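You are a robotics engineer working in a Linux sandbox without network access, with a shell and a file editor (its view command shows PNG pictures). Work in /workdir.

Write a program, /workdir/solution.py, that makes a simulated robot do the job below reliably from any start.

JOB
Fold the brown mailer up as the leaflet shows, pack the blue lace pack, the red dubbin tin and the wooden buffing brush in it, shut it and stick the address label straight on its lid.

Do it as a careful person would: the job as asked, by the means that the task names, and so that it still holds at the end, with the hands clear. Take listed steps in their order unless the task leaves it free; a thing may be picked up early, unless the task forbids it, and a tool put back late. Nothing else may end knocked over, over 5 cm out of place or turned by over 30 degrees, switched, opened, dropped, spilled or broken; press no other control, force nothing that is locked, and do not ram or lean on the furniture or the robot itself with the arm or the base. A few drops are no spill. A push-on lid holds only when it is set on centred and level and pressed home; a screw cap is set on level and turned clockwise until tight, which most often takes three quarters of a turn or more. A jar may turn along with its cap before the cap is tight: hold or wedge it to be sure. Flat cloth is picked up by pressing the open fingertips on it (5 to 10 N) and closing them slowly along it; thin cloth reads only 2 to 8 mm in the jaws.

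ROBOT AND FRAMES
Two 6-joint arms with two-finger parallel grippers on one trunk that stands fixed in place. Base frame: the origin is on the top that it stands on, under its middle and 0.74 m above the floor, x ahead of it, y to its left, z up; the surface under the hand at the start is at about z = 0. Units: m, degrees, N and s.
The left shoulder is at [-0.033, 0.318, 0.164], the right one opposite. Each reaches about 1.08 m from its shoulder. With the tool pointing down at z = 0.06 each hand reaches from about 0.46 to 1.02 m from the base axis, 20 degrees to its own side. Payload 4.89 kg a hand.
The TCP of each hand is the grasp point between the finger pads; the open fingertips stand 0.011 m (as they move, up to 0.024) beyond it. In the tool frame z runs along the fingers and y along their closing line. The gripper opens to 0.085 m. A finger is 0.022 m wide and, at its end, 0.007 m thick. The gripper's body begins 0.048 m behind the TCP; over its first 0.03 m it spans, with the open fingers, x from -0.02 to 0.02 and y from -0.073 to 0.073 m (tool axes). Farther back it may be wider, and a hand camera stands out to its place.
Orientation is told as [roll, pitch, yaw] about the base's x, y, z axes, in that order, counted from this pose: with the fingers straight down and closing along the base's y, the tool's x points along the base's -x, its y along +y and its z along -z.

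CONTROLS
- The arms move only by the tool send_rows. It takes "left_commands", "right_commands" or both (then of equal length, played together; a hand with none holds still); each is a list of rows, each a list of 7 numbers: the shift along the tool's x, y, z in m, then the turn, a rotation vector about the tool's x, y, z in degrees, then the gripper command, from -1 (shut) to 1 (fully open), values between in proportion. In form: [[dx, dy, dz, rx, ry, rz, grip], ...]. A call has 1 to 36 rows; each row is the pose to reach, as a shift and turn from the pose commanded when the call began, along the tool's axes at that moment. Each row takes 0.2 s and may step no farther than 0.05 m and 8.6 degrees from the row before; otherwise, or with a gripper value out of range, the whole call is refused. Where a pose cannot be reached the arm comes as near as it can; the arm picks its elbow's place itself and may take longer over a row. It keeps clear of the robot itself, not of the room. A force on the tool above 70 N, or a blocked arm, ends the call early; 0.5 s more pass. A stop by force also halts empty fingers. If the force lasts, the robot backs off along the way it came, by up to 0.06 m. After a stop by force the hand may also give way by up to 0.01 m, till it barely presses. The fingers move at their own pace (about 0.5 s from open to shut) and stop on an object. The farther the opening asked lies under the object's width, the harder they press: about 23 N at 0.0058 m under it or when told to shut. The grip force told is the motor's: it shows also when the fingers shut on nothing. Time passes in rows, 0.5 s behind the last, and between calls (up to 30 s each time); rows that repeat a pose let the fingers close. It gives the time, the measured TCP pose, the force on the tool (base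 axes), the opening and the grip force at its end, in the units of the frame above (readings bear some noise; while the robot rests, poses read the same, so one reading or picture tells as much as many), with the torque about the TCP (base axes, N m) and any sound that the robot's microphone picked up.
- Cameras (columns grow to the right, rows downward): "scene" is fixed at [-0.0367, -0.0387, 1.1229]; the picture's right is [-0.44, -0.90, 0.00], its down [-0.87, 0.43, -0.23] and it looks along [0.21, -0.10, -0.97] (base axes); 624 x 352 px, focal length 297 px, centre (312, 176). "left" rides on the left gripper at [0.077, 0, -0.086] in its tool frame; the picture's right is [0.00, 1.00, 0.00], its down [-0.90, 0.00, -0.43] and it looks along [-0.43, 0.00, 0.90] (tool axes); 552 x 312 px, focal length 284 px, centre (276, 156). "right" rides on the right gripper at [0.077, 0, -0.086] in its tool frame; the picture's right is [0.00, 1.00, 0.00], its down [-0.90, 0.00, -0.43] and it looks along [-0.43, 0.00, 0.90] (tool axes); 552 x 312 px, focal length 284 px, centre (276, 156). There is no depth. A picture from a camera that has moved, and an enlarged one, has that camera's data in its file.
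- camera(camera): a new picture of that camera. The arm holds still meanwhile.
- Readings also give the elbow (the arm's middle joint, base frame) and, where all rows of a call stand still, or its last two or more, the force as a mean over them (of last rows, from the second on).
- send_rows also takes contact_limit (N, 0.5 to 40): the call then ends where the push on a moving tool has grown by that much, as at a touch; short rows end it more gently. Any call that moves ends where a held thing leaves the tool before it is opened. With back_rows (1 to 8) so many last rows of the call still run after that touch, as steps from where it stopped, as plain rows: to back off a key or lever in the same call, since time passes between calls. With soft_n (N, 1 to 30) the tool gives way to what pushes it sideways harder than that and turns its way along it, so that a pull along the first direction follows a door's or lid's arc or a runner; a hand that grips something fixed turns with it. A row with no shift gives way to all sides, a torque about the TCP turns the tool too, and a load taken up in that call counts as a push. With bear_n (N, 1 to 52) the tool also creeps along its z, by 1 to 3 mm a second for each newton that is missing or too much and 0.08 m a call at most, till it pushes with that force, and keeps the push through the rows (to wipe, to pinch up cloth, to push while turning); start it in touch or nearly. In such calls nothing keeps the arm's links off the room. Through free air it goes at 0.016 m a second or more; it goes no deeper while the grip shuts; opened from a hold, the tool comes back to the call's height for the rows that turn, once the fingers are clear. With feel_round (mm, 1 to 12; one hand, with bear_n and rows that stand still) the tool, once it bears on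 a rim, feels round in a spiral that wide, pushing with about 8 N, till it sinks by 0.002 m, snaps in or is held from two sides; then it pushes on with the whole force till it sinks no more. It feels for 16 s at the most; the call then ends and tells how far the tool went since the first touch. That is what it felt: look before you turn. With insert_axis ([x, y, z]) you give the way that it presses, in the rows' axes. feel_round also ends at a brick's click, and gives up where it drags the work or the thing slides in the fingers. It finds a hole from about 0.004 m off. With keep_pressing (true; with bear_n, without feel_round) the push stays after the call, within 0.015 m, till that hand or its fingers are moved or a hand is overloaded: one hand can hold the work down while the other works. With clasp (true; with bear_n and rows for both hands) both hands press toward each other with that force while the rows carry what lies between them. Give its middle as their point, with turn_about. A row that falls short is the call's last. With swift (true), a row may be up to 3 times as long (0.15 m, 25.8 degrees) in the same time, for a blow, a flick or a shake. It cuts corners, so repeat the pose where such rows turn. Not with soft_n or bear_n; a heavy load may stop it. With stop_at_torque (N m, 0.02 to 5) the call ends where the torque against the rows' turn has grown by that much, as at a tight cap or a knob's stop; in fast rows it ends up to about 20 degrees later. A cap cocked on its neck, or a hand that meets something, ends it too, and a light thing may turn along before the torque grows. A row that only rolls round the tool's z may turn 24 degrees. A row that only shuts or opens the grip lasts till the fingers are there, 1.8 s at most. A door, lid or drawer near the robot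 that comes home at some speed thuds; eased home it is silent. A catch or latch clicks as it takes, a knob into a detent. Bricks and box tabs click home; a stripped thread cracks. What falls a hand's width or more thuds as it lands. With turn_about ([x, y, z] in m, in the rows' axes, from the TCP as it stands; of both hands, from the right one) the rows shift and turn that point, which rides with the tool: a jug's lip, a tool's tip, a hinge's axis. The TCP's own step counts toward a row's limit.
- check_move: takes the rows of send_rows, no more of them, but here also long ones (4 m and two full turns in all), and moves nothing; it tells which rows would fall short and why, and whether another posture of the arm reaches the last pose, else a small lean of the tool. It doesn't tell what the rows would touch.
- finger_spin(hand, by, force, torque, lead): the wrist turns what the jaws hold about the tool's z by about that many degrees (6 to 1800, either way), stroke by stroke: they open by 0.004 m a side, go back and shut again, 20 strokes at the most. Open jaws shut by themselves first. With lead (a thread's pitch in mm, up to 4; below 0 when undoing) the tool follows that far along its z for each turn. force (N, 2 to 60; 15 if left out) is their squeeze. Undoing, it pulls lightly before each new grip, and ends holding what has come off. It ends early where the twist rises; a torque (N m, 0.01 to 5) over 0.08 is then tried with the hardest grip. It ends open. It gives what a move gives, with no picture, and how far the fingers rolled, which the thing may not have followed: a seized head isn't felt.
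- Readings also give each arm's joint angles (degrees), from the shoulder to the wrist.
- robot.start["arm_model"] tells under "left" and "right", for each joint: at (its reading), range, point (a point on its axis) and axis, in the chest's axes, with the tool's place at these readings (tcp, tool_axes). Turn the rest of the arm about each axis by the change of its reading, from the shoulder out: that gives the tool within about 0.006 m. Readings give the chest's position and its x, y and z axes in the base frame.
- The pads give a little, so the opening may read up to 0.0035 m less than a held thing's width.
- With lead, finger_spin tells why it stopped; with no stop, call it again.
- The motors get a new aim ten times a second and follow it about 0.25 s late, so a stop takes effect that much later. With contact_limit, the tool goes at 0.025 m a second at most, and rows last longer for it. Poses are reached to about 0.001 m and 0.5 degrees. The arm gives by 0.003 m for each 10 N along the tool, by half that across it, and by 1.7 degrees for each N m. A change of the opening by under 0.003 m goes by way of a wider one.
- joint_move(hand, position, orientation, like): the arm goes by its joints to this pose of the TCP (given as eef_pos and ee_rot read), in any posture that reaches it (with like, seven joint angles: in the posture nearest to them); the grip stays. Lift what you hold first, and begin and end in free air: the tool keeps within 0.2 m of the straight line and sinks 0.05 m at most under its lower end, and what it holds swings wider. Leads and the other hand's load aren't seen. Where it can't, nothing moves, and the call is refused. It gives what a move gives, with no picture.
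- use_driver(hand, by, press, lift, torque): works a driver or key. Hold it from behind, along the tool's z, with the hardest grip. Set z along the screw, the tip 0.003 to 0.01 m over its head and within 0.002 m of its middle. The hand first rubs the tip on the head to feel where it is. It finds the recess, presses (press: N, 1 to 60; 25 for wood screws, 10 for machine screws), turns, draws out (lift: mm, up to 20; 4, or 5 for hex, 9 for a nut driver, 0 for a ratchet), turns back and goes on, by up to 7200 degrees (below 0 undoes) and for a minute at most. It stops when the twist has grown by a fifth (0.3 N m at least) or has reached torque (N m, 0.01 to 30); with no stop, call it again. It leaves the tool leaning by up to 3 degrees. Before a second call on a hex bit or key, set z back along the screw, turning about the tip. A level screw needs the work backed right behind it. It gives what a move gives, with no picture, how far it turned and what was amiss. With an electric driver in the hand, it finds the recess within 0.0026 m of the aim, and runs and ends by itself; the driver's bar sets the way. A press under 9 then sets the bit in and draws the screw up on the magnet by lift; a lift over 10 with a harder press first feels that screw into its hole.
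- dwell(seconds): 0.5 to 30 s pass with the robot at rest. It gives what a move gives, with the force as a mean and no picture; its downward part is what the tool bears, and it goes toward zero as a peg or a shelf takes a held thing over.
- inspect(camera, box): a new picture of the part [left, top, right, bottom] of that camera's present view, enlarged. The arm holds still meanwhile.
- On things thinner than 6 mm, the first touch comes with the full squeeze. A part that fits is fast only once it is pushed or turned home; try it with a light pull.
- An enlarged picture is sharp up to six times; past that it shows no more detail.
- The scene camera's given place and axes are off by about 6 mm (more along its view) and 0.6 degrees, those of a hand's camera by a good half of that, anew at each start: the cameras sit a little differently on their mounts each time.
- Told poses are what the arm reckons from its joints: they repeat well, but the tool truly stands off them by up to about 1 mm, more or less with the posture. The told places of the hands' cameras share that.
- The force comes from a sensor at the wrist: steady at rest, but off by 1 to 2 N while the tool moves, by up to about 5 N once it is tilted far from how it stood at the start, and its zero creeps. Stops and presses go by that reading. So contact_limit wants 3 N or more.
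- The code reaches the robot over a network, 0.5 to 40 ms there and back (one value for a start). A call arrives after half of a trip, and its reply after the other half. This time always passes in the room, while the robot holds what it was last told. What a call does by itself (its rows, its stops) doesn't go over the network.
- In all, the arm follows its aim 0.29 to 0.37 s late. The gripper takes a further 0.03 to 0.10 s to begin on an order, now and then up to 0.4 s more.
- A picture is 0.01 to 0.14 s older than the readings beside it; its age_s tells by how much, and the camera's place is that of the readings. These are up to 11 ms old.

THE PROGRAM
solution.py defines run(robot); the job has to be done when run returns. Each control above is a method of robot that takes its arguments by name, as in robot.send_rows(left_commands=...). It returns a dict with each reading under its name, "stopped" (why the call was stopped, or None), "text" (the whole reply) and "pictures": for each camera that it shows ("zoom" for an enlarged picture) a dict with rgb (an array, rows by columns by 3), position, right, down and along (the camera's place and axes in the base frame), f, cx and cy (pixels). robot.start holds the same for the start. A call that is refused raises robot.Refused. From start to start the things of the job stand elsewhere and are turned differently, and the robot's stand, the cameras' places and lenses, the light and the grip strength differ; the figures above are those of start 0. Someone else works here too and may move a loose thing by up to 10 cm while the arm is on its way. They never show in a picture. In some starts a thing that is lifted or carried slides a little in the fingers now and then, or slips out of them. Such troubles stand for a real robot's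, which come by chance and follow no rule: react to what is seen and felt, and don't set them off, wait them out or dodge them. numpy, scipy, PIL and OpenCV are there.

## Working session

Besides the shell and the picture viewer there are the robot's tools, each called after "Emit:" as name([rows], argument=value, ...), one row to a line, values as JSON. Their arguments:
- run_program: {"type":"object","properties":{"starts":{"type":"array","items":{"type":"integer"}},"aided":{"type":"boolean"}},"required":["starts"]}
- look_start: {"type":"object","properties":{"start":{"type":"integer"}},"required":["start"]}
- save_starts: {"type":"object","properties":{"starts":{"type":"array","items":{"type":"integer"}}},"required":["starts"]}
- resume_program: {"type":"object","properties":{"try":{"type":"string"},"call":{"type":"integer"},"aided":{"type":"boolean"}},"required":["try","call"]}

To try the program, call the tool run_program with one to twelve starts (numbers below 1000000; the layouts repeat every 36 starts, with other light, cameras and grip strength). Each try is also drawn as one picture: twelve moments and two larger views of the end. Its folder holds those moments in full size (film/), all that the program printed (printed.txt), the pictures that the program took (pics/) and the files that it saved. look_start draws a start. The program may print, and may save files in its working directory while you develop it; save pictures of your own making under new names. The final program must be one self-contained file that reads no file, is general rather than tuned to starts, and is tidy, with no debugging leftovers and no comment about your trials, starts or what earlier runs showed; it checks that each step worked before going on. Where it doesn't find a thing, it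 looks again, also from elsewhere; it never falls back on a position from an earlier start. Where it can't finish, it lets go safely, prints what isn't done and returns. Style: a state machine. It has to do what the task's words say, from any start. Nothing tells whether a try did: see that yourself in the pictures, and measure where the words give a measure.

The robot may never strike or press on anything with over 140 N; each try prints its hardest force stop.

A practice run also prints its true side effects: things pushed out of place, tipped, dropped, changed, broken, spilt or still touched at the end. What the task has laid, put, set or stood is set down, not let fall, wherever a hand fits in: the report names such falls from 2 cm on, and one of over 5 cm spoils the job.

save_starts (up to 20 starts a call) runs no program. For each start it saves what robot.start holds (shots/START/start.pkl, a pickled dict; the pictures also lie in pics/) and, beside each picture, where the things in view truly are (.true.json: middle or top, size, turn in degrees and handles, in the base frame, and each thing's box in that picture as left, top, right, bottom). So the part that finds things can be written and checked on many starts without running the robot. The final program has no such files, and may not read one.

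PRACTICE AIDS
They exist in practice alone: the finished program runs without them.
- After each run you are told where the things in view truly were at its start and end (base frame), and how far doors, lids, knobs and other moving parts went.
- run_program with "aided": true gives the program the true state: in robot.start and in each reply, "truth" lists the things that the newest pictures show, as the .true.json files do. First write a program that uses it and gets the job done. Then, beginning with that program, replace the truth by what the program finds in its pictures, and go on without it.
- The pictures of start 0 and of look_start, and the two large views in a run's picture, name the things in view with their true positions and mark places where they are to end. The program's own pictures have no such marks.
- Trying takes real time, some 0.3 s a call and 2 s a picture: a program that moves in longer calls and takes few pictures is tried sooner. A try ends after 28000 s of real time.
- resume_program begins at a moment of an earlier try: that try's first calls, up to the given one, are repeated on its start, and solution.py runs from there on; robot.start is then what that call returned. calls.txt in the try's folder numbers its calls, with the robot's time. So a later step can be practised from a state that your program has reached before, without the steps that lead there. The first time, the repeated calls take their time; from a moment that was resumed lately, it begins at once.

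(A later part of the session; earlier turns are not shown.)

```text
truly, at the start (base frame, m): brown mailer middle [0.262, 0.283, 0.002], turned 99.0 degrees; blue lace pack middle [0.015, 0.688, 0.018], turned -78.0 degrees; brown mailer inside top [0.258, 0.283, 0.003], turned 99.0 degrees; red dubbin tin middle [0.103, 0.708, 0.018], turned -82.0 degrees; wooden buffing brush middle [0.188, 0.738, 0.019], turned -71.0 degrees; address label middle [0.191, -0.104, 0.075], turned 98.0 degrees; goods board middle [0.102, 0.713, 0.005], turned -74.0 degrees; brown mailer left front ear middle [0.377, 0.174, 0.002], turned to -0.0 degrees (shut 90.0, open 0.0); brown mailer left inner wall middle [0.298, 0.061, 0.002], turned to 0.0 degrees (shut 90.0, open 0.0); brown mailer left wall top middle [0.291, 0.102, 0.002], turned to 0.0 degrees (shut 90.0, open 0.0); brown mailer left outer wall middle [0.285, 0.143, 0.002], turned to -0.0 degrees (shut 90.0, open 0.0); brown mailer right inner wall middle [0.227, 0.506, 0.002], turned to 0.0 degrees (shut 90.0, open 0.0); brown mailer front wall middle [0.358, 0.299, 0.002], turned to 0.0 degrees (shut 90.0, open 0.0); brown mailer right wall top middle [0.233, 0.465, 0.002], turned to 0.0 degrees (shut 90.0, open 0.0); brown mailer left back ear middle [0.187, 0.143, 0.002], turned to 0.0 degrees (shut 90.0, open 0.0); brown mailer right front ear middle [0.337, 0.423, 0.002], turned to -0.0 degrees (shut 90.0, open 0.0)
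truly, at the end (base frame, m): address label middle [0.352, 0.12, 0.078], turned 1.0 degrees; brown mailer lid middle [0.336, 0.115, 0.076], turned to 91.3 degrees (shut 90.0, open 0.0); brown mailer right wall top middle [0.436, 0.117, 0.079], turned to 89.8 degrees (shut 90.0, open 0.0); brown mailer left wall top middle [0.235, 0.113, 0.078], turned to 92.8 degrees (shut 90.0, open 0.0); brown mailer back wall middle [0.334, 0.173, 0.04], turned to 91.0 degrees (shut 90.0, open 0.0); brown mailer right lid wing middle [0.428, 0.118, 0.047], turned to 89.3 degrees (shut 90.0, open 0.0); brown mailer tuck flap middle [0.337, 0.058, 0.039], turned to 88.3 degrees (shut 90.0, open 0.0); brown mailer front wall middle [0.337, 0.052, 0.04], turned to 84.8 degrees (shut 90.0, open 0.0); brown mailer right inner wall middle [0.432, 0.117, 0.041], turned to 89.7 degrees (shut 90.0, open 0.0); brown mailer right outer wall middle [0.439, 0.117, 0.04], turned to 89.7 degrees (shut 90.0, open 0.0); brown mailer right front ear middle [0.436, 0.081, 0.041], turned to 89.5 degrees (shut 90.0, open 0.0); brown mailer left lid wing middle [0.243, 0.115, 0.047], turned to 89.3 degrees (shut 90.0, open 0.0); brown mailer left inner wall middle [0.239, 0.113, 0.04], turned to 86.6 degrees (shut 90.0, open 0.0); brown mailer left outer wall middle [0.232, 0.113, 0.04], turned to 89.7 degrees (shut 90.0, open 0.0); label feeder middle [0.155, -0.109, 0.038], turned 98.0 degrees
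truly, parts that move: brown mailer left front ear turns from 90 (shut) to 0 (open) degrees: -0 at the start, -27.9 to 89.6 on the way, 89.5 at the end; brown mailer left inner wall turns from 90 (shut) to 0 (open) degrees: 0 at the start, 0 to 109.3 on the way, 86.6 at the end; brown mailer left wall top turns from 90 (shut) to 0 (open) degrees: 0 at the start, 0 to 94.5 on the way, 92.8 at the end; brown mailer left outer wall turns from 90 (shut) to 0 (open) degrees: -0 at the start, -0 to 90.3 on the way, 89.7 at the end; brown mailer right inner wall turns from 90 (shut) to 0 (open) degrees: 0 at the start, 0 to 109.7 on the way, 89.7 at the end; brown mailer front wall turns from 90 (shut) to 0 (open) degrees: 0 at the start, 0 to 147 on the way, 84.8 at the end; brown mailer right wall top turns from 90 (shut) to 0 (open) degrees: 0 at the start, 0 to 93.4 on the way, 89.8 at the end; brown mailer left back ear turns from 90 (shut) to 0 (open) degrees: 0 at the start, -41 to 89.6 on the way, 89.5 at the end
verify: the step 'shut' did not work
The parcel is packed, shut and labelled.
t904 calls 518 pics 189 cpu 113

start 115: the program ran to its end; ended at 797 s after 472 calls; force stops 0; side effects: none; picture: runs/083_start115/film.png
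truly, at the start (base frame, m): brown mailer middle [0.21, 0.321, 0.002], turned 77.0 degrees; blue lace pack middle [0.144, 0.82, 0.018], turned 150.0 degrees; brown mailer inside top [0.206, 0.322, 0.003], turned 77.0 degrees; red dubbin tin middle [0.1, 0.741, 0.018], turned 146.0 degrees; wooden buffing brush middle [0.064, 0.658, 0.019], turned 157.0 degrees; address label middle [0.198, -0.07, 0.075], turned 78.0 degrees; brown mailer left front ear middle [0.274, 0.176, 0.002], turned to -0.0 degrees (shut 90.0, open 0.0); brown mailer front wall middle [0.304, 0.298, 0.002], turned to 0.0 degrees (shut 90.0, open 0.0); brown mailer left wall top middle [0.167, 0.142, 0.002], turned to 0.0 degrees (shut 90.0, open 0.0); brown mailer left outer wall middle [0.177, 0.183, 0.002], turned to -0.0 degrees (shut 90.0, open 0.0); brown mailer left inner wall middle [0.158, 0.102, 0.002], turned to 0.0 degrees (shut 90.0, open 0.0); goods board middle [0.104, 0.739, 0.005], turned 154.0 degrees; label feeder middle [0.162, -0.063, 0.038], turned 78.0 degrees; brown mailer right inner wall middle [0.262, 0.54, 0.002], turned to 0.0 degrees (shut 90.0, open 0.0); brown mailer right front ear middle [0.333, 0.422, 0.002], turned to -0.0 degrees (shut 90.0, open 0.0); brown mailer right wall top middle [0.252, 0.5, 0.002], turned to 0.0 degrees (shut 90.0, open 0.0)
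truly, at the end (base frame, m): address label middle [0.346, 0.109, 0.078], turned 2.0 degrees; brown mailer lid middle [0.329, 0.103, 0.076], turned to 91.3 degrees (shut 90.0, open 0.0); brown mailer right wall top middle [0.429, 0.106, 0.078], turned to 91.7 degrees (shut 90.0, open 0.0); brown mailer left wall top middle [0.229, 0.1, 0.078], turned to 93.2 degrees (shut 90.0, open 0.0); brown mailer back wall middle [0.327, 0.162, 0.04], turned to 91.0 degrees (shut 90.0, open 0.0); brown mailer right lid wing middle [0.421, 0.108, 0.047], turned to 89.3 degrees (shut 90.0, open 0.0); brown mailer tuck flap middle [0.331, 0.047, 0.039], turned to 88.3 degrees (shut 90.0, open 0.0); brown mailer front wall middle [0.331, 0.041, 0.04], turned to 84.9 degrees (shut 90.0, open 0.0); brown mailer right inner wall middle [0.425, 0.106, 0.04], turned to 87.8 degrees (shut 90.0, open 0.0); brown mailer right outer wall middle [0.432, 0.106, 0.04], turned to 89.7 degrees (shut 90.0, open 0.0); brown mailer right front ear middle [0.43, 0.07, 0.041], turned to 89.5 degrees (shut 90.0, open 0.0); brown mailer left lid wing middle [0.237, 0.102, 0.047], turned to 89.5 degrees (shut 90.0, open 0.0); brown mailer left inner wall middle [0.233, 0.1, 0.04], turned to 86.3 degrees (shut 90.0, open 0.0); brown mailer left outer wall middle [0.225, 0.1, 0.04], turned to 89.7 degrees (shut 90.0, open 0.0); label feeder middle [0.162, -0.063, 0.038], turned 78.0 degrees
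truly, parts that move: brown mailer left front ear turns from 90 (shut) to 0 (open) degrees: -0 at the start, -27.3 to 89.6 on the way, 89.5 at the end; brown mailer front wall turns from 90 (shut) to 0 (open) degrees: 0 at the start, 0 to 146.5 on the way, 84.9 at the end; brown mailer left wall top turns from 90 (shut) to 0 (open) degrees: 0 at the start, -0.2 to 94.5 on the way, 93.2 at the end; brown mailer left outer wall turns from 90 (shut) to 0 (open) degrees: -0 at the start, -0 to 90.3 on the way, 89.7 at the end; brown mailer left inner wall turns from 90 (shut) to 0 (open) degrees: 0 at the start, 0 to 102 on the way, 86.3 at the end; brown mailer right inner wall turns from 90 (shut) to 0 (open) degrees: 0 at the start, 0 to 101.3 on the way, 87.8 at the end; brown mailer right front ear turns from 90 (shut) to 0 (open) degrees: -0 at the start, -27.3 to 90 on the way, 89.5 at the end; brown mailer right wall top turns from 90 (shut) to 0 (open) degrees: 0 at the start, 0 to 93.6 on the way, 91.7 at the end
The parcel is packed, shut and labelled.
t797 calls 472 pics 179 cpu 99

start 113: the program ran to its end; ended at 861 s after 508 calls; force stops 0; side effects: none; picture: runs/083_start113/film.png
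truly, at the start (base frame, m): brown mailer middle [0.215, 0.369, 0.002], turned 71.0 degrees; blue lace pack middle [0.201, 0.728, 0.018], turned -11.0 degrees; red dubbin tin middle [0.217, 0.817, 0.018], turned -15.0 degrees; wooden buffing brush middle [0.224, 0.907, 0.019], turned -4.0 degrees; address label middle [0.203, 0.031, 0.075], turned 97.0 degrees; goods board middle [0.212, 0.818, 0.005], turned -7.0 degrees; brown mailer left front ear middle [0.264, 0.218, 0.002], turned to -0.0 degrees (shut 90.0, open 0.0); label feeder middle [0.166, 0.027, 0.038], turned 97.0 degrees; brown mailer right inner wall middle [0.289, 0.582, 0.002], turned to 0.0 degrees (shut 90.0, open 0.0); brown mailer front wall middle [0.306, 0.337, 0.002], turned to 0.0 degrees (shut 90.0, open 0.0); brown mailer left wall top middle [0.154, 0.196, 0.002], turned to 0.0 degrees (shut 90.0, open 0.0); brown mailer left inner wall middle [0.14, 0.157, 0.002], turned to 0.0 degrees (shut 90.0, open 0.0); brown mailer left outer wall middle [0.168, 0.235, 0.002], turned to -0.0 degrees (shut 90.0, open 0.0); brown mailer right wall top middle [0.275, 0.543, 0.002], turned to 0.0 degrees (shut 90.0, open 0.0)
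truly, at the end (base frame, m): brown mailer middle [0.273, -0.156, 0.002], turned 12.0 degrees; address label middle [0.285, -0.151, 0.078], turned 12.0 degrees; brown mailer lid middle [0.273, -0.156, 0.076], turned to 91.3 degrees (shut 90.0, open 0.0); brown mailer right wall top middle [0.37, -0.135, 0.079], turned to 90.6 degrees (shut 90.0, open 0.0); brown mailer left wall top middle [0.175, -0.178, 0.079], turned to 85.8 degrees (shut 90.0, open 0.0); brown mailer back wall middle [0.26, -0.099, 0.04], turned to 91.0 degrees (shut 90.0, open 0.0); brown mailer right lid wing middle [0.362, -0.135, 0.047], turned to 90.5 degrees (shut 90.0, open 0.0); brown mailer tuck flap middle [0.285, -0.212, 0.039], turned to 88.2 degrees (shut 90.0, open 0.0); brown mailer front wall middle [0.286, -0.218, 0.04], turned to 84.3 degrees (shut 90.0, open 0.0); brown mailer right inner wall middle [0.367, -0.136, 0.041], turned to 88.8 degrees (shut 90.0, open 0.0); brown mailer right outer wall middle [0.374, -0.134, 0.04], turned to 89.7 degrees (shut 90.0, open 0.0); brown mailer right front ear middle [0.378, -0.17, 0.041], turned to 89.5 degrees (shut 90.0, open 0.0); brown mailer left lid wing middle [0.182, -0.174, 0.047], turned to 89.9 degrees (shut 90.0, open 0.0); brown mailer left inner wall middle [0.178, -0.177, 0.041], turned to 93.7 degrees (shut 90.0, open 0.0); brown mailer left outer wall middle [0.171, -0.179, 0.04], turned to 89.7 degrees (shut 90.0, open 0.0); brown mailer left front ear middle [0.183, -0.213, 0.041], turned to 89.5 degrees (shut 90.0, open 0.0)
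truly, parts that move: brown mailer left front ear turns from 90 (shut) to 0 (open) degrees: -0 at the start, -0.3 to 90 on the way, 89.5 at the end; brown mailer right inner wall turns from 90 (shut) to 0 (open) degrees: 0 at the start, 0 to 110.3 on the way, 88.8 at the end; brown mailer front wall turns from 90 (shut) to 0 (open) degrees: 0 at the start, 0 to 134.3 on the way, 84.3 at the end; brown mailer left wall top turns from 90 (shut) to 0 (open) degrees: 0 at the start, -0.2 to 89.2 on the way, 85.8 at the end; brown mailer left inner wall turns from 90 (shut) to 0 (open) degrees: 0 at the start, 0 to 105.6 on the way, 93.7 at the end; brown mailer left outer wall turns from 90 (shut) to 0 (open) degrees: -0 at the start, -0.1 to 90.3 on the way, 89.7 at the end; brown mailer right wall top turns from 90 (shut) to 0 (open) degrees: 0 at the start, 0 to 92 on the way, 90.6 at the end; brown mailer right front ear turns from 90 (shut) to 0 (open) degrees: -0 at the start, -0.3 to 89.6 on the way, 89.5 at the end
front_wall: the arm stopped: row 1 (row 1: the arm would meet the other arm; short by 0.012 m and 0.0 degrees)
The parcel is packed, shut and labelled.
t861 calls 508 pics 186 cpu 127

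start 143: the program ran to its end; ended at 871 s after 483 calls; force stops 0; side effects: none; picture: runs/083_start143/film.png
truly, at the start (base frame, m): brown mailer middle [0.122, 0.188, 0.002], turned -144.0 degrees; blue lace pack middle [0.277, 0.592, 0.018], turned 16.0 degrees; brown mailer inside top [0.124, 0.185, 0.003], turned -144.0 degrees; red dubbin tin middle [0.25, 0.678, 0.018], turned 12.0 degrees; wooden buffing brush middle [0.214, 0.761, 0.019], turned 23.0 degrees; address label middle [0.173, -0.17, 0.075], turned 119.0 degrees; goods board middle [0.245, 0.676, 0.005], turned 20.0 degrees; brown mailer left lid wing middle [0.333, 0.103, 0.002], turned to 0.0 degrees (shut 90.0, open 0.0); brown mailer tuck flap middle [0.29, -0.043, 0.002], turned to -0.0 degrees (shut 90.0, open 0.0); brown mailer left back ear middle [0.281, 0.185, 0.002], turned to 0.0 degrees (shut 90.0, open 0.0); brown mailer lid middle [0.235, 0.032, 0.002], turned to -0.0 degrees (shut 90.0, open 0.0); brown mailer back wall middle [0.179, 0.109, 0.002], turned to -0.0 degrees (shut 90.0, open 0.0); brown mailer left wall top middle [0.271, 0.296, 0.002], turned to 0.0 degrees (shut 90.0, open 0.0); brown mailer left inner wall middle [0.304, 0.321, 0.002], turned to 0.0 degrees (shut 90.0, open 0.0); brown mailer left outer wall middle [0.237, 0.272, 0.002], turned to -0.0 degrees (shut 90.0, open 0.0); brown mailer right lid wing middle [0.137, -0.039, 0.002], turned to 0.0 degrees (shut 90.0, open 0.0)
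truly, at the end (base frame, m): address label middle [0.257, 0.152, 0.078], turned 167.0 degrees; brown mailer lid middle [0.273, 0.15, 0.076], turned to 91.5 degrees (shut 90.0, open 0.0); brown mailer right wall top middle [0.175, 0.174, 0.079], turned to 90.3 degrees (shut 90.0, open 0.0); brown mailer left wall top middle [0.37, 0.127, 0.078], turned to 92.7 degrees (shut 90.0, open 0.0); brown mailer back wall middle [0.259, 0.094, 0.04], turned to 90.8 degrees (shut 90.0, open 0.0); brown mailer right lid wing middle [0.183, 0.17, 0.047], turned to 90.4 degrees (shut 90.0, open 0.0); brown mailer tuck flap middle [0.286, 0.206, 0.039], turned to 88.1 degrees (shut 90.0, open 0.0); brown mailer front wall middle [0.287, 0.211, 0.04], turned to 84.7 degrees (shut 90.0, open 0.0); brown mailer right inner wall middle [0.179, 0.173, 0.041], turned to 89.2 degrees (shut 90.0, open 0.0); brown mailer right outer wall middle [0.172, 0.175, 0.04], turned to 89.7 degrees (shut 90.0, open 0.0); brown mailer left lid wing middle [0.362, 0.127, 0.047], turned to 90.3 degrees (shut 90.0, open 0.0); brown mailer right front ear middle [0.184, 0.209, 0.041], turned to 89.5 degrees (shut 90.0, open 0.0); brown mailer left inner wall middle [0.366, 0.128, 0.04], turned to 86.8 degrees (shut 90.0, open 0.0); brown mailer left outer wall middle [0.373, 0.127, 0.04], turned to 89.7 degrees (shut 90.0, open 0.0); label feeder middle [0.141, -0.187, 0.038], turned 119.0 degrees
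truly, parts that move: brown mailer left lid wing turns from 90 (shut) to 0 (open) degrees: 0 at the start, 0 to 156.4 on the way, 90.3 at the end; brown mailer tuck flap turns from 90 (shut) to 0 (open) degrees: -0 at the start, -0 to 113.4 on the way, 88.1 at the end; brown mailer left back ear turns from 90 (shut) to 0 (open) degrees: 0 at the start, -31.9 to 90 on the way, 89.5 at the end; brown mailer lid turns from 90 (shut) to 0 (open) degrees: -0 at the start, -4.1 to 91.5 on the way, 91.5 at the end; brown mailer back wall turns from 90 (shut) to 0 (open) degrees: -0 at the start, -0.1 to 149.1 on the way, 90.8 at the end; brown mailer left wall top turns from 90 (shut) to 0 (open) degrees: 0 at the start, -0.1 to 94.6 on the way, 92.7 at the end; brown mailer left inner wall turns from 90 (shut) to 0 (open) degrees: 0 at the start, 0 to 93.2 on the way, 86.8 at the end; brown mailer left outer wall turns from 90 (shut) to 0 (open) degrees: -0 at the start, -2.4 to 90.3 on the way, 89.7 at the end
The parcel is packed, shut and labelled.
t871 calls 483 pics 177 cpu 168

start 119: the program ran to its end; ended at 442 s after 250 calls; force stops 0; side effects: none; picture: runs/083_start119/film.png
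truly, at the start (base frame, m): brown mailer middle [0.183, -0.243, 0.002], turned 114.0 degrees; blue lace pack middle [0.174, 0.279, 0.018], turned -168.0 degrees; brown mailer inside top [0.179, -0.245, 0.003], turned 114.0 degrees; red dubbin tin middle [0.194, 0.192, 0.018], turned -172.0 degrees; wooden buffing brush middle [0.224, 0.106, 0.019], turned -161.0 degrees; address label middle [0.221, -0.58, 0.075], turned 83.0 degrees; brown mailer front wall middle [0.272, -0.204, 0.002], turned to 0.0 degrees (shut 90.0, open 0.0); brown mailer right front ear middle [0.22, -0.089, 0.002], turned to -0.0 degrees (shut 90.0, open 0.0); brown mailer left front ear middle [0.322, -0.32, 0.002], turned to -0.0 degrees (shut 90.0, open 0.0); brown mailer left inner wall middle [0.273, -0.449, 0.002], turned to 0.0 degrees (shut 90.0, open 0.0); brown mailer right outer wall middle [0.125, -0.113, 0.002], turned to -0.0 degrees (shut 90.0, open 0.0); label feeder middle [0.185, -0.576, 0.038], turned 83.0 degrees; brown mailer right wall top middle [0.109, -0.075, 0.002], turned to 0.0 degrees (shut 90.0, open 0.0); brown mailer left wall top middle [0.257, -0.411, 0.002], turned to 0.0 degrees (shut 90.0, open 0.0); goods board middle [0.199, 0.193, 0.005], turned -164.0 degrees
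truly, at the end (base frame, m): brown mailer middle [0.302, -0.122, 0.002], turned -90.0 degrees; blue lace pack middle [0.174, 0.279, 0.018], turned -168.0 degrees; brown mailer inside top [0.306, -0.122, 0.003], turned -90.0 degrees; red dubbin tin middle [0.194, 0.192, 0.018], turned -172.0 degrees; wooden buffing brush middle [0.224, 0.106, 0.019], turned -161.0 degrees; address label middle [0.221, -0.58, 0.075], turned 83.0 degrees; brown mailer right wall top middle [0.302, -0.222, 0.078], turned to 92.4 degrees (shut 90.0, open 0.0); brown mailer right front ear middle [0.269, -0.222, 0.039], turned to 89.5 degrees (shut 90.0, open 0.0); brown mailer front wall middle [0.243, -0.122, 0.04], turned to 89.8 degrees (shut 90.0, open 0.0); brown mailer right inner wall middle [0.302, -0.218, 0.04], turned to 87.0 degrees (shut 90.0, open 0.0); brown mailer right outer wall middle [0.301, -0.225, 0.04], turned to 89.6 degrees (shut 90.0, open 0.0); brown mailer right back ear middle [0.337, -0.222, 0.041], turned to 89.5 degrees (shut 90.0, open 0.0); brown mailer right lid wing middle [0.37, -0.243, 0.135], turned to 0.0 degrees (shut 90.0, open 0.0); brown mailer lid middle [0.371, -0.122, 0.136], turned to 0.2 degrees (shut 90.0, open 0.0); brown mailer back wall middle [0.364, -0.122, 0.04], turned to 85.6 degrees (shut 90.0, open 0.0); brown mailer left wall top middle [0.303, -0.022, 0.079], turned to 90.0 degrees (shut 90.0, open 0.0)
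truly, parts that move: brown mailer front wall turns from 90 (shut) to 0 (open) degrees: 0 at the start, 0 to 147.3 on the way, 89.8 at the end; brown mailer right front ear turns from 90 (shut) to 0 (open) degrees: -0 at the start, -27.9 to 90 on the way, 89.5 at the end; brown mailer left front ear turns from 90 (shut) to 0 (open) degrees: -0 at the start, -27.9 to 90 on the way, 89.5 at the end; brown mailer left inner wall turns from 90 (shut) to 0 (open) degrees: 0 at the start, 0 to 109.9 on the way, 89.5 at the end; brown mailer right outer wall turns from 90 (shut) to 0 (open) degrees: -0 at the start, -0 to 90.3 on the way, 89.6 at the end; brown mailer right wall top turns from 90 (shut) to 0 (open) degrees: 0 at the start, 0 to 93.4 on the way, 92.4 at the end; brown mailer left wall top turns from 90 (shut) to 0 (open) degrees: 0 at the start, 0 to 91.2 on the way, 90 at the end; brown mailer right inner wall turns from 90 (shut) to 0 (open) degrees: 0 at the start, 0 to 105.5 on the way, 87 at the end
pick: the arms find no clear way
pick: the arms find no clear way
pick: the arms find no clear way
pick: the arms find no clear way
pick: the arms find no clear way
pick: the arms find no clear way
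pick: the arms find no clear way
pick: the arms find no clear way
Not done: pack the lace pack; pack the dubbin tin; pack the buffing brush; shut the mailer; stick the label on; press the label down
t441 calls 250 pics 93 cpu 83

start 138: the program ran to its end; ended at 340 s after 131 calls; force stops 0; side effects: kit box right front ear is still touched; picture: runs/083_start138/film.png
truly, at the start (base frame, m): brown mailer middle [0.014, -0.224, 0.002], turned -70.0 degrees; blue lace pack middle [0.257, -0.444, 0.018], turned -104.0 degrees; brown mailer inside top [0.017, -0.222, 0.003], turned -70.0 degrees; red dubbin tin middle [0.345, -0.465, 0.018], turned -108.0 degrees; wooden buffing brush middle [0.434, -0.476, 0.019], turned -97.0 degrees; mailer leaflet middle [0.509, -0.123, 0.133], turned -105.0 degrees; brown mailer tuck flap middle [0.283, -0.128, 0.002], turned to -0.0 degrees (shut 90.0, open 0.0); brown mailer right lid wing middle [0.236, -0.273, 0.002], turned to 0.0 degrees (shut 90.0, open 0.0); goods board middle [0.346, -0.46, 0.005], turned -100.0 degrees; brown mailer lid middle [0.196, -0.159, 0.002], turned to -0.0 degrees (shut 90.0, open 0.0); brown mailer left lid wing middle [0.155, -0.045, 0.002], turned to 0.0 degrees (shut 90.0, open 0.0); brown mailer right back ear middle [0.147, -0.311, 0.002], turned to 0.0 degrees (shut 90.0, open 0.0); brown mailer back wall middle [0.106, -0.191, 0.002], turned to -0.0 degrees (shut 90.0, open 0.0); brown mailer left back ear middle [0.062, -0.072, 0.002], turned to 0.0 degrees (shut 90.0, open 0.0)
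truly, at the end (base frame, m): brown mailer middle [0.017, 0.381, 0.002], turned -21.0 degrees; blue lace pack middle [0.257, -0.444, 0.018], turned -104.0 degrees; brown mailer inside top [0.019, 0.385, 0.003], turned -21.0 degrees; red dubbin tin middle [0.345, -0.465, 0.018], turned -108.0 degrees; wooden buffing brush middle [0.434, -0.476, 0.019], turned -97.0 degrees; brown mailer left front ear middle [-0.125, 0.361, 0.038], turned to -12.6 degrees (shut 90.0, open 0.0); brown mailer front wall middle [-0.005, 0.322, 0.04], turned to 84.0 degrees (shut 90.0, open 0.0); brown mailer left outer wall middle [-0.116, 0.431, 0.002], turned to 0.2 degrees (shut 90.0, open 0.0); brown mailer left wall top middle [-0.155, 0.445, 0.002], turned to -0.1 degrees (shut 90.0, open 0.0); brown mailer right front ear middle [0.07, 0.305, 0.04], turned to 156.9 degrees (shut 90.0, open 0.0); brown mailer left inner wall middle [-0.193, 0.46, 0.002], turned to -0.0 degrees (shut 90.0, open 0.0); brown mailer left back ear middle [-0.067, 0.515, 0.002], turned to 0.3 degrees (shut 90.0, open 0.0); brown mailer back wall middle [0.052, 0.472, 0.002], turned to 0.0 degrees (shut 90.0, open 0.0); label feeder middle [0.113, 0.214, 0.038], turned -114.0 degrees; brown mailer right outer wall middle [0.15, 0.331, 0.002], turned to -0.2 degrees (shut 90.0, open 0.0); brown mailer left lid wing middle [-0.028, 0.604, 0.002], turned to 0.3 degrees (shut 90.0, open 0.0)
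truly, parts that move: brown mailer tuck flap turns from 90 (shut) to 0 (open) degrees: -0 at the start, -0 to 0.1 on the way, 0.1 at the end; brown mailer right lid wing turns from 90 (shut) to 0 (open) degrees: 0 at the start, 0 to 0.6 on the way, 0.5 at the end; brown mailer lid turns from 90 (shut) to 0 (open) degrees: -0 at the start, -0.1 to -0 on the way, -0 at the end; brown mailer left lid wing turns from 90 (shut) to 0 (open) degrees: 0 at the start, 0 to 0.3 on the way, 0.3 at the end; brown mailer right back ear turns from 90 (shut) to 0 (open) degrees: 0 at the start, 0 to 0.4 on the way, 0.3 at the end; brown mailer back wall turns from 90 (shut) to 0 (open) degrees: -0 at the start, -0.1 to 0.1 on the way, 0 at the end; brown mailer left back ear turns from 90 (shut) to 0 (open) degrees: 0 at the start, 0 to 0.4 on the way, 0.3 at the end; brown mailer left outer wall turns from 90 (shut) to 0 (open) degrees: -0 at the start, -0.2 to 0.3 on the way, 0.2 at the end
plan: there is no room for the hands
plan: there is no room for the hands
plan: there is no room for the hands
plan: there is no room for the hands
plan: there is no room for the hands
plan: there is no room for the hands
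plan: there is no room for the hands
plan: there is no room for the hands
Not done: fold up the left side; fold up the right side; pack the lace pack; pack the dubbin tin; pack the buffing brush; shut the mailer; stick the label on; press the label down
t340 calls 131 pics 55 cpu 207
```

```bash
cd /workdir; cat /tmp/survey2.txt | cut -c1-260; ls runs | tail -15; wc -l src/*.py; ps aux | grep fake | head
```

```text
13: FRl335 r>179,-114,-133 LIr633 r>279,-54,-133 BAr50 r>299,-34,-121 EAl245 SIl245 r>379,166,71 EAl245 r>379,186,-85 SIr245 PIr224 r>379,186,-73 PIr0 PIr0 WIl0?** r>339,186,-85?** WIr0?** SHr300?** FAIL there is no room for the hands plan sim 481 cpu 977
24: r@290,-259,102 FRr257 r>330,-179,90 LIr161 r_370,-119,90 BAr50 l>370,-19,90 r>390,201,78 EAl245 r>450,361,-78 EAl245 SIl245 r>450,361,-90 SIr245 r>450,361,-66 PIr212 PIr0 PIr153 WIl0 r>430,161,54 WIl0 SHr0 PEr312 SMl0 sim 588 cpu 130
25: l_14,-344,-29 l@-7,-283,1 l@5,-179,41 l_56,-136,45 FRl164 r>296,-156,93 LIr228 r_316,-116,93 BAr98 l>316,24,81 r>396,244,81 EAl245 r>316,104,93 l>436,364,-87 FAIL the arms find no clear way drag/travel/travel sim 252 cpu 113
27: r@208,-280,137 r@209,-201,167 FRl203 r>209,-101,-133 LIr252 r>269,-61,-133 BAr50 EAl285 SIl245 r>409,479,-73 EAr322 r>389,479,-73 SIr245 r>429,419,-37 PIr219 PIr274 PIr0 r>449,339,-97 WIl0 WIr56 r>489,299,-133 SHl0 l@503,285,-133 PEl493 SMl0 sim 576 cpu 16
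28: FRl144 r>344,-195,84 LIr124 r_344,-135,84 BAr50 r>384,165,72 EAl245 r>404,285,-96 EAl245 SIl245 SIr245 r>404,285,-72 PIr232 PIr0 PIr96 WIl0 r>364,125,-96 WIr0 l>404,125,-156 SHl0 l@422,133,-156 PEl159 SMl0 sim 567 cpu 106
34: r@119,-218,-30 l_194,-269,-28 l@143,-262,12 l@136,-158,52 FRl108 r>196,-118,-128 LIr155 r>216,-78,-116 BAr63 r>336,22,-116 EAl245 SIl245 r>416,-338,-92 EAr319 SIr319 PIr277 PIr53 PIr53 r>356,-238,-92 WIr0 WIl279 l>336,-138,-176 SHl0 PEl509 SMl0 sim 554 cpu
4: l_-4,-190,-68 FRr417 r>296,-170,88 LIr195 r_316,-110,88 BAr97 l>296,90,88 r>376,250,76 EAl245 r>296,90,88 l>416,310,-92 FAIL the arms find no clear way drag/travel/travel sim 221 cpu 81
22: l@76,-209,-103 l_-41,-233,-106 FRr358 r>339,-173,86 LIr143 r>339,-113,86 BAr50 r>359,267,74 EAl294 r>339,127,98 l>399,367,-94 SIr245 r>439,347,-94 EAl245 SIl276 r>439,347,-70 PIr218 PIr0 PIr0 WIl0 r>359,207,62 WIl0 SHr7 PEl242 SMl0 sim 622 cpu 139
1: FRl216 r>266,126,-55 LIl24 BAl190 l>306,106,-43 EAr245 SIr245 r>306,106,-127 EAl285 SIl263 PIl215 PIl0 PIl0 WIl40 r>326,126,5 WIl0 SHr0 PEr204 SMl0 sim 470 cpu 52
3: r_271,304,105 FRl240 r>311,164,-27 LIl236 l>291,164,-63 BAl92 r>311,164,-51 EAr245 SIr245 r>311,144,-123 EAl267 SIl245 PIl219 PIl0 PIl0 r>311,164,-99 WIl0 r>311,164,57 WIl0 SHr0 PEr64 SMl0 sim 496 cpu 64
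8: l@205,249,-177 r@288,249,177 r@304,271,167 FRl472 r>204,111,-61 LIr24 BAl150 l>264,71,-49 EAr259 SIr259 r>264,11,-133 EAl332 SIl367 PIl199 PIl0 PIl119 WIl86 r>244,51,35 WIl0 SHr0 PEr64 SMl0 sim 532 cpu 80
9: r_188,221,2 r@312,235,11 FRr60 r>272,95,-49 LIl139 BAl90 EAr245 SIr245 r>312,135,-121 EAl245 SIl245 PIl207 PIl0 PIl0 WIl63 r>312,115,-1 WIl61 SHr0 PEr64 SMl0 sim 462 cpu 83
12: r_254,360,107 FRr342 r>314,200,-13 LIl429 l>274,200,-49 BAl221 l>314,160,-49 EAr245 SIr245 l>314,-120,-133 EAl262 SIl245 r>314,-140,-121 PIl230 PIl0 PIl0 WIl0 r>294,-180,-1 WIl0 r>274,-160,-1 SHr54 PEr156 SMl0 sim 536 cpu 84
14: FRr403 r>271,95,-46 LIl24 BAl190 EAr345 SIr345 l>311,95,-130 EAl285 SIl309 PIl235 PIl0 PIl112 WIl40 r>311,95,2 WIl0 SHr37 PEr64 SMl0 sim 458 cpu 75
15: l@214,395,98 r_274,309,100 FRl266 r>314,189,-20 LIl424 l>294,149,-56 BAl140 l>314,149,-44 EAr345 SIr345 l>294,149,160 EAr262 l>314,209,-104 SIl245 PIl212 r>314,209,-128 PIl0 PIl43 l>314,-191,-92 WIl0 WIr46 l>334,-151,-176 SHl0 PEl64 SMl0 sim 566 cpu 85
16: r_320,259,125 FRl44 r>280,139,-55 LIl24 BAl190 l>300,99,-43 EAr245 SIr245 r>300,99,-127 EAl285 SIl277 PIl219 PIl0 PIl205 WIl40 r>320,99,5 WIl0 SHr40 PEr64 SMl0 sim 478 cpu 67
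17: FRr308 r>272,140,-57 LIl39 BAl190 l>292,100,-45 EAr245 SIr245 l>312,120,-129 EAl294 SIl317 PIl200 PIl0 PIl0 WIl48 r>332,100,3 WIl0 SHr0 PEr64 SMl0 sim 466 cpu 58
20: r_283,288,99 FRl148 r>263,128,-57 LIl24 BAl190 l>283,88,-45 EAr245 SIr245 r>303,108,-129 EAl285 SIl311 PIl218 PIl0 PIl0 WIl40 r>303,108,3 WIl0 SHr40 PEr64 SMl0 sim 477 cpu 78
29: l@280,308,102 FRl273 l>320,-172,-162 LIr159 r>280,-192,-114 BAr59 r>320,-172,-126 EAl333 SIl245 r>300,-132,-54 EAr394 SIr368 r>300,-172,-114 PIl209 PIl0 PIl0 WIl0 r>300,-172,6 WIl0 r>280,-172,6 SHr0 PEr64 SMl0 sim 531 cpu 73
31: r_259,260,106 FRl138 r>299,180,-26 LIl429 l>279,180,-50 BAl214 l>319,120,-50 EAr320 SIr320 l>339,120,154 EAr275 l>299,200,-98 SIl245 PIl219 r>319,180,-110 PIl0 PIl0 WIl40 r>319,200,-86 WIr0 l>299,200,118 SHl0 PEl264 SMl0 sim 571 cpu 74
32: l_210,187,112 FRl195 r>230,127,-56 LIr24 r>230,107,-68 BAl50 r>270,47,-56 EAr245 SIr245 l>230,127,172 EAr245 l>250,147,-104 SIl245 PIl325 r>250,107,-104 PIl0 PIl0 WIl0 r>250,107,40 WIl0 SHr0 PEl64 SMl0 sim 567 cpu 59
33: FRl85 r>260,128,-61 LIl24 BAl150 l>320,68,-61 EAr245 SIr245 r>300,68,-133 EAl318 SIl285 PIl213 PIl0 PIl0 WIl72 r>300,88,-1 WIl0 SHr0 PEr64 SMl0 sim 514 cpu 66
081_start9
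082_start1
082_start2
082_start3
083_start108
083_start110
083_start113
083_start114
083_start115
083_start119
083_start126
083_start127
083_start129
083_start138
083_start143
   236 src/a_geom.py
   119 src/b_mailer.py
   423 src/c_strokes.py
   518 src/d_plan.py
   217 src/e_rig.py
   366 src/f_sight.py
   310 src/g_eyes.py
   369 src/h_job.py
  2558 total
agent    12002  0.0  0.0   4320  2668 ?        S    02:12   0:00 grep fake
```

```bash
cd /workdir; cat src/e_rig.py
```

```text
# --------------------------------------------------------------------------
# Moving the hands
# --------------------------------------------------------------------------

GIVE = 0.3  # mm that the arm yields for each newton along the tool


def command(start, T, gap):
    return [float(value) for value in (*(inv(start) @ T)[:3, 3] / 1000, *turn_between(start, T), 2 * gap / OPEN - 1)]


def is_slight(shortfall):
    short = re.search(r"short by ([\d.]+) m and ([\d.]+)", shortfall)
    return bool(short) and float(short[1]) < 0.011 and float(short[2]) < 5


class Rig:
    """The robot, moved through keys (pose, finger gap) in the base frame."""

    def __init__(self, robot, room):
        self.robot, self.room, self.reading = robot, room, robot.start
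        self.aim = {hand: self.at(hand) for hand in HANDS}
        self.gap = {hand: min(self.opening(hand), OPEN) for hand in HANDS}
        self.loads = {}  # hand: (balls in the tool's frame, their radius) for what it carries
        self.heard = ""

    def at(self, hand):
        axes = Rotation.from_euler("xyz", self.reading[f"{hand}_ee_rot"], degrees=True).as_matrix() @ DOWN
        return pose(1000 * np.array(self.reading[f"{hand}_eef_pos"]), axes)

    def opening(self, hand):
        return 1000 * self.reading[f"{hand}_finger_gap"]

    def force(self, hand):
        return np.array(self.reading[f"{hand}_contact_force"])

    def angles(self, hand):
        return joints(hand, self.aim[hand], 12)

    def balls(self, hand):
        return arm_shape(hand, self.angles(hand), self.gap[hand])[1]

    def send(self, rows, **options):
        """Plays rows {hand: keys}. Returns whether an asked-for touch ended them."""
        while any(rows.values()):
            count = min(np.argmax([norm(turn_between(self.aim[hand], T)) > 165 for T, _ in keys[:36]] + [True])
                        for hand, keys in rows.items())
            commands = {f"{hand}_commands": self.commands(hand, keys[:count]) for hand, keys in rows.items()}
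            self.reading = self.robot.send_rows(**commands, **options)
            self.heard += self.reading.get("heard", "")
            stopped = self.reading["stopped"] or next(
                (text for name, text in self.reading.items() if "out of reach" in name), None)
            if stopped:
                return self.go_on(stopped, rows, count, options)
            rows = {hand: keys[count:] for hand, keys in rows.items()}
        return False

    def go_on(self, stopped, rows, count, options):
        """Deals with a call that ended early. Card that springs off the fingers ends one, and
        so does a row that falls a little short: after these the rows go on."""
        idle = {hand: [(self.aim[hand], self.gap[hand])] for hand in HANDS if hand not in rows}
        self.aim.update({hand: self.at(hand) for hand in (HANDS if self.reading["stopped"] else rows)})
        if "as was asked" in stopped:
            return True
        sprung = "left the tool" in stopped
        if sprung and any(hand in self.loads for hand in rows):
            raise Trouble("what the hand held has slipped out")
        if not sprung and not is_slight(stopped):
            raise (Cramped if "short by" in stopped else Trouble)(f"the arm stopped: {stopped}")
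        if any(norm(keys[0][0][:3, 3] - self.aim[hand][:3, 3]) > 2 for hand, keys in idle.items()):
            self.move(idle, 60)
        done = int(re.search(r"\d+|$", stopped)[0] or count) - sprung
        rest = {hand: keys[done:] for hand, keys in rows.items()}
        self.gap.update({hand: keys[0][1] for hand, keys in rest.items() if keys})
        return self.move(rest, 245, **options)

    def commands(self, hand, keys):
        start, rows = self.aim[hand], []
        for T, gap in keys:
            if abs(gap - self.gap[hand]) > 3.2 or gap == 0:
                self.gap[hand] = gap
            rows.append(command(start, T, self.gap[hand]))
            self.aim[hand] = T
        return rows

    def rehearse(self, hand, keys):
        """Asks the robot whether it would take a hand through these keys."""
        keys = thinned(keys)
        rows = [command(self.aim[hand], *keys[k]) for k in np.linspace(0, len(keys) - 1, min(len(keys), 36), dtype=int)]
        for name, text in self.robot.check_move(**{f"{hand}_commands": rows}).items():
            if "fall short" in name and not is_slight(text):
                raise Cramped(f"the arm would stop: {text}")

    def move(self, ways, speed=100.0, settle=0, **options):
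        """Moves the hands together through their keys {hand: keys}, at up to speed mm/s."""
        rows = {hand: [(self.aim[hand], self.gap[hand])] for hand in ways}
        for keys in zip(*ways.values()):
            pairs = [(rows[hand][-1], end) for hand, end in zip(ways, keys)]
            need = max(max(norm(B[:3, 3] - A[:3, 3]) / (0.2 * speed), norm(turn_between(A, B)) / 8.2)
                       for (A, _), (B, _) in pairs)
            count = max(1, int(np.ceil(need - 1e-6)))
            for hand, ((A, a), (B, b)) in zip(ways, pairs):
                rows[hand] += [(blend(A, B, u), a + u * (b - a)) for u in np.arange(1, count + 1) / count]
        return self.send({hand: keys[1:] + keys[-1:] * settle for hand, keys in rows.items()}, **options)

    def nudge(self, hand, shift, speed=30.0, **options):
        return self.move({hand: [(shifted(self.aim[hand], shift), self.gap[hand])]}, speed, **options)

    def fingers(self, hand, gap):
        self.move({hand: [(self.aim[hand], gap)]}, settle=1)

    def dwell(self, seconds):
        self.reading = self.robot.dwell(seconds=seconds)

    def routes(self, moves, berth):
        """The routes for moves (hand, joint angles, gap) made one after the other, or None."""
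        boxes = self.room.card()
        arms = {hand: (self.angles(hand), self.gap[hand]) for hand in HANDS}
        legs = []
        for hand, q, gap in moves:
            other = arm_shape(OTHER[hand], *arms[OTHER[hand]])[1]
            if arms_gap(arm_shape(hand, q, gap)[1], other) < -5:
                return None
            legs.append((hand, arms[hand][0], q, max(gap, arms[hand][1]), other))
            arms[hand] = q, gap
        routes = []
        for hand, start, end, gap, other in legs:
            load = self.loads.get(hand)
            routes.append(find_route(lambda q: self.room.travel_gap(hand, q, gap, other, boxes, load), start, end, berth))
            if routes[-1] is None:
                return None
        return routes

    def follow(self, hand, route, gap):
        poses = arm_shape(hand, route, gap)[0]
        kept = [0]
        for k in range(1, len(poses) - 1):
            A, B = poses[kept[-1]], poses[k + 1]
            if norm(B[:3, 3] - A[:3, 3]) > 96 or norm(turn_between(A, B)) > 16.4 or \
                    np.abs(route[k + 1] - route[kept[-1]])[:5].max() > 14:
                kept.append(k)
        if np.ptp(route, axis=0).max() > 0.01 or gap != self.gap[hand]:
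            self.move({hand: [(poses[k], gap) for k in kept[1:] + [-1]]}, 240)

    def rests(self, hand, balls):
        """Postures in which an arm keeps clear of the other one's balls, the nearest first."""
        now = self.angles(hand)
        postures = np.vstack([now, RESTS + now * (0, 0, 0, 0, 0, 1)])
        boxes = self.room.card()
        clear = self.room.travel_gap(hand, postures[:, None], self.gap[hand], balls, boxes).min(1)
        clear[0] = clear[0] if self.aim[hand][2, 3] > 300 else -np.inf
        cost = cramp(clear, 0) + np.abs(postures - now).max(1)
        return [(hand, postures[k], self.gap[hand]) for k in np.argsort(cost) if np.isfinite(cost[k])]

    def travel(self, strokes, alone=False):
        if not self.try_travel(strokes, alone):
            raise Cramped("the arms find no clear way")

    def try_travel(self, strokes, alone=False):
        """Takes hands through free air to the first of their keys {hand: keys}.
        Unless one is to move alone, a hand without keys gets out of their way."""
        goals = {hand: (hand, joints(hand, keys[0][0], 4), keys[0][1]) for hand, keys in strokes.items()}
        if np.isnan([q for _, q, _ in goals.values()]).any():
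            return False
        orders = list(itertools.permutations(goals.values())) if alone or len(goals) == 2 else []
        for hand in () if alone else goals:
            last = [goals[OTHER[hand]]] if len(goals) == 2 else []
            for rest in self.rests(OTHER[hand], key_balls(hand, strokes[hand]))[:4]:
                orders.append([rest, goals[hand], *last])
                orders += [[aside, rest, goals[hand], *last] for aside in self.rests(hand, arm_shape(*rest)[1][None])[:1]]
        for berth, moves in itertools.product((22, 11, 5), orders):
            routes = self.routes(moves, berth)
            if routes:
                for (hand, _, gap), route in zip(moves, routes):
                    self.follow(hand, route, gap)
                return True
        return False

    def press(self, hand, on, force):
        """Presses the fingertips down with about this force on what is expected at the key `on`."""
        free = self.force(hand)[2]
        self.move({hand: [(shifted(on[0], -GIVE * force * Z), on[1])]}, 30, settle=1)
        for _ in range(6):
            missing = force - (self.force(hand)[2] - free)
            if abs(missing) < 1.5 + 0.15 * force:
                return
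            self.nudge(hand, -GIVE * missing * Z, settle=1)
        raise Trouble("the fingers do not bear where they should")

    def feel(self, hand, on):
        """How much higher than at the key `on` the fingertips meet what is under them."""
        self.press(hand, on, 5)
        return self.at(hand)[2, 3] - on[0][2, 3]

    def back_off(self, hand, wider):
        """Opens a hand that may be touching something, and draws it back and up as far as there is room."""
        def clearance(T, boxes):
            gap = self.room.travel_gap(hand, joints(hand, T, 2), self.gap[hand], self.balls(OTHER[hand]), boxes)
            return np.nan_to_num(gap, nan=-1000, neginf=-1000)

        def attempt(T, gap):
            with contextlib.suppress(Trouble):
                return not self.move({hand: [(T, gap)]}, 60, settle=1)

        self.aim[hand] = self.at(hand)
        if wider and clearance(self.aim[hand], self.room.card()) < 8:
            attempt(self.aim[hand], min(self.opening(hand) + wider, OPEN))
        for _ in range(6):
            here, back = self.aim[hand], -self.aim[hand][:3, 2]
            ways = [shifted(here, shift) for shift in (30 * back + 4 * Z, 20 * back + 20 * Z, 30 * Z)]
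            ways += sorted((shifted(here, 20 * (Z + heading(way))) for way in range(0, 360, 45)),
                           key=lambda T: -clearance(T, []))[:3]
            ways = [T for T in ways if clearance(T, []) > min(clearance(here, []), 0) - 2]
            if clearance(here, self.room.card()) >= 8 or not any(attempt(T, self.gap[hand]) for T in ways):
                break
```

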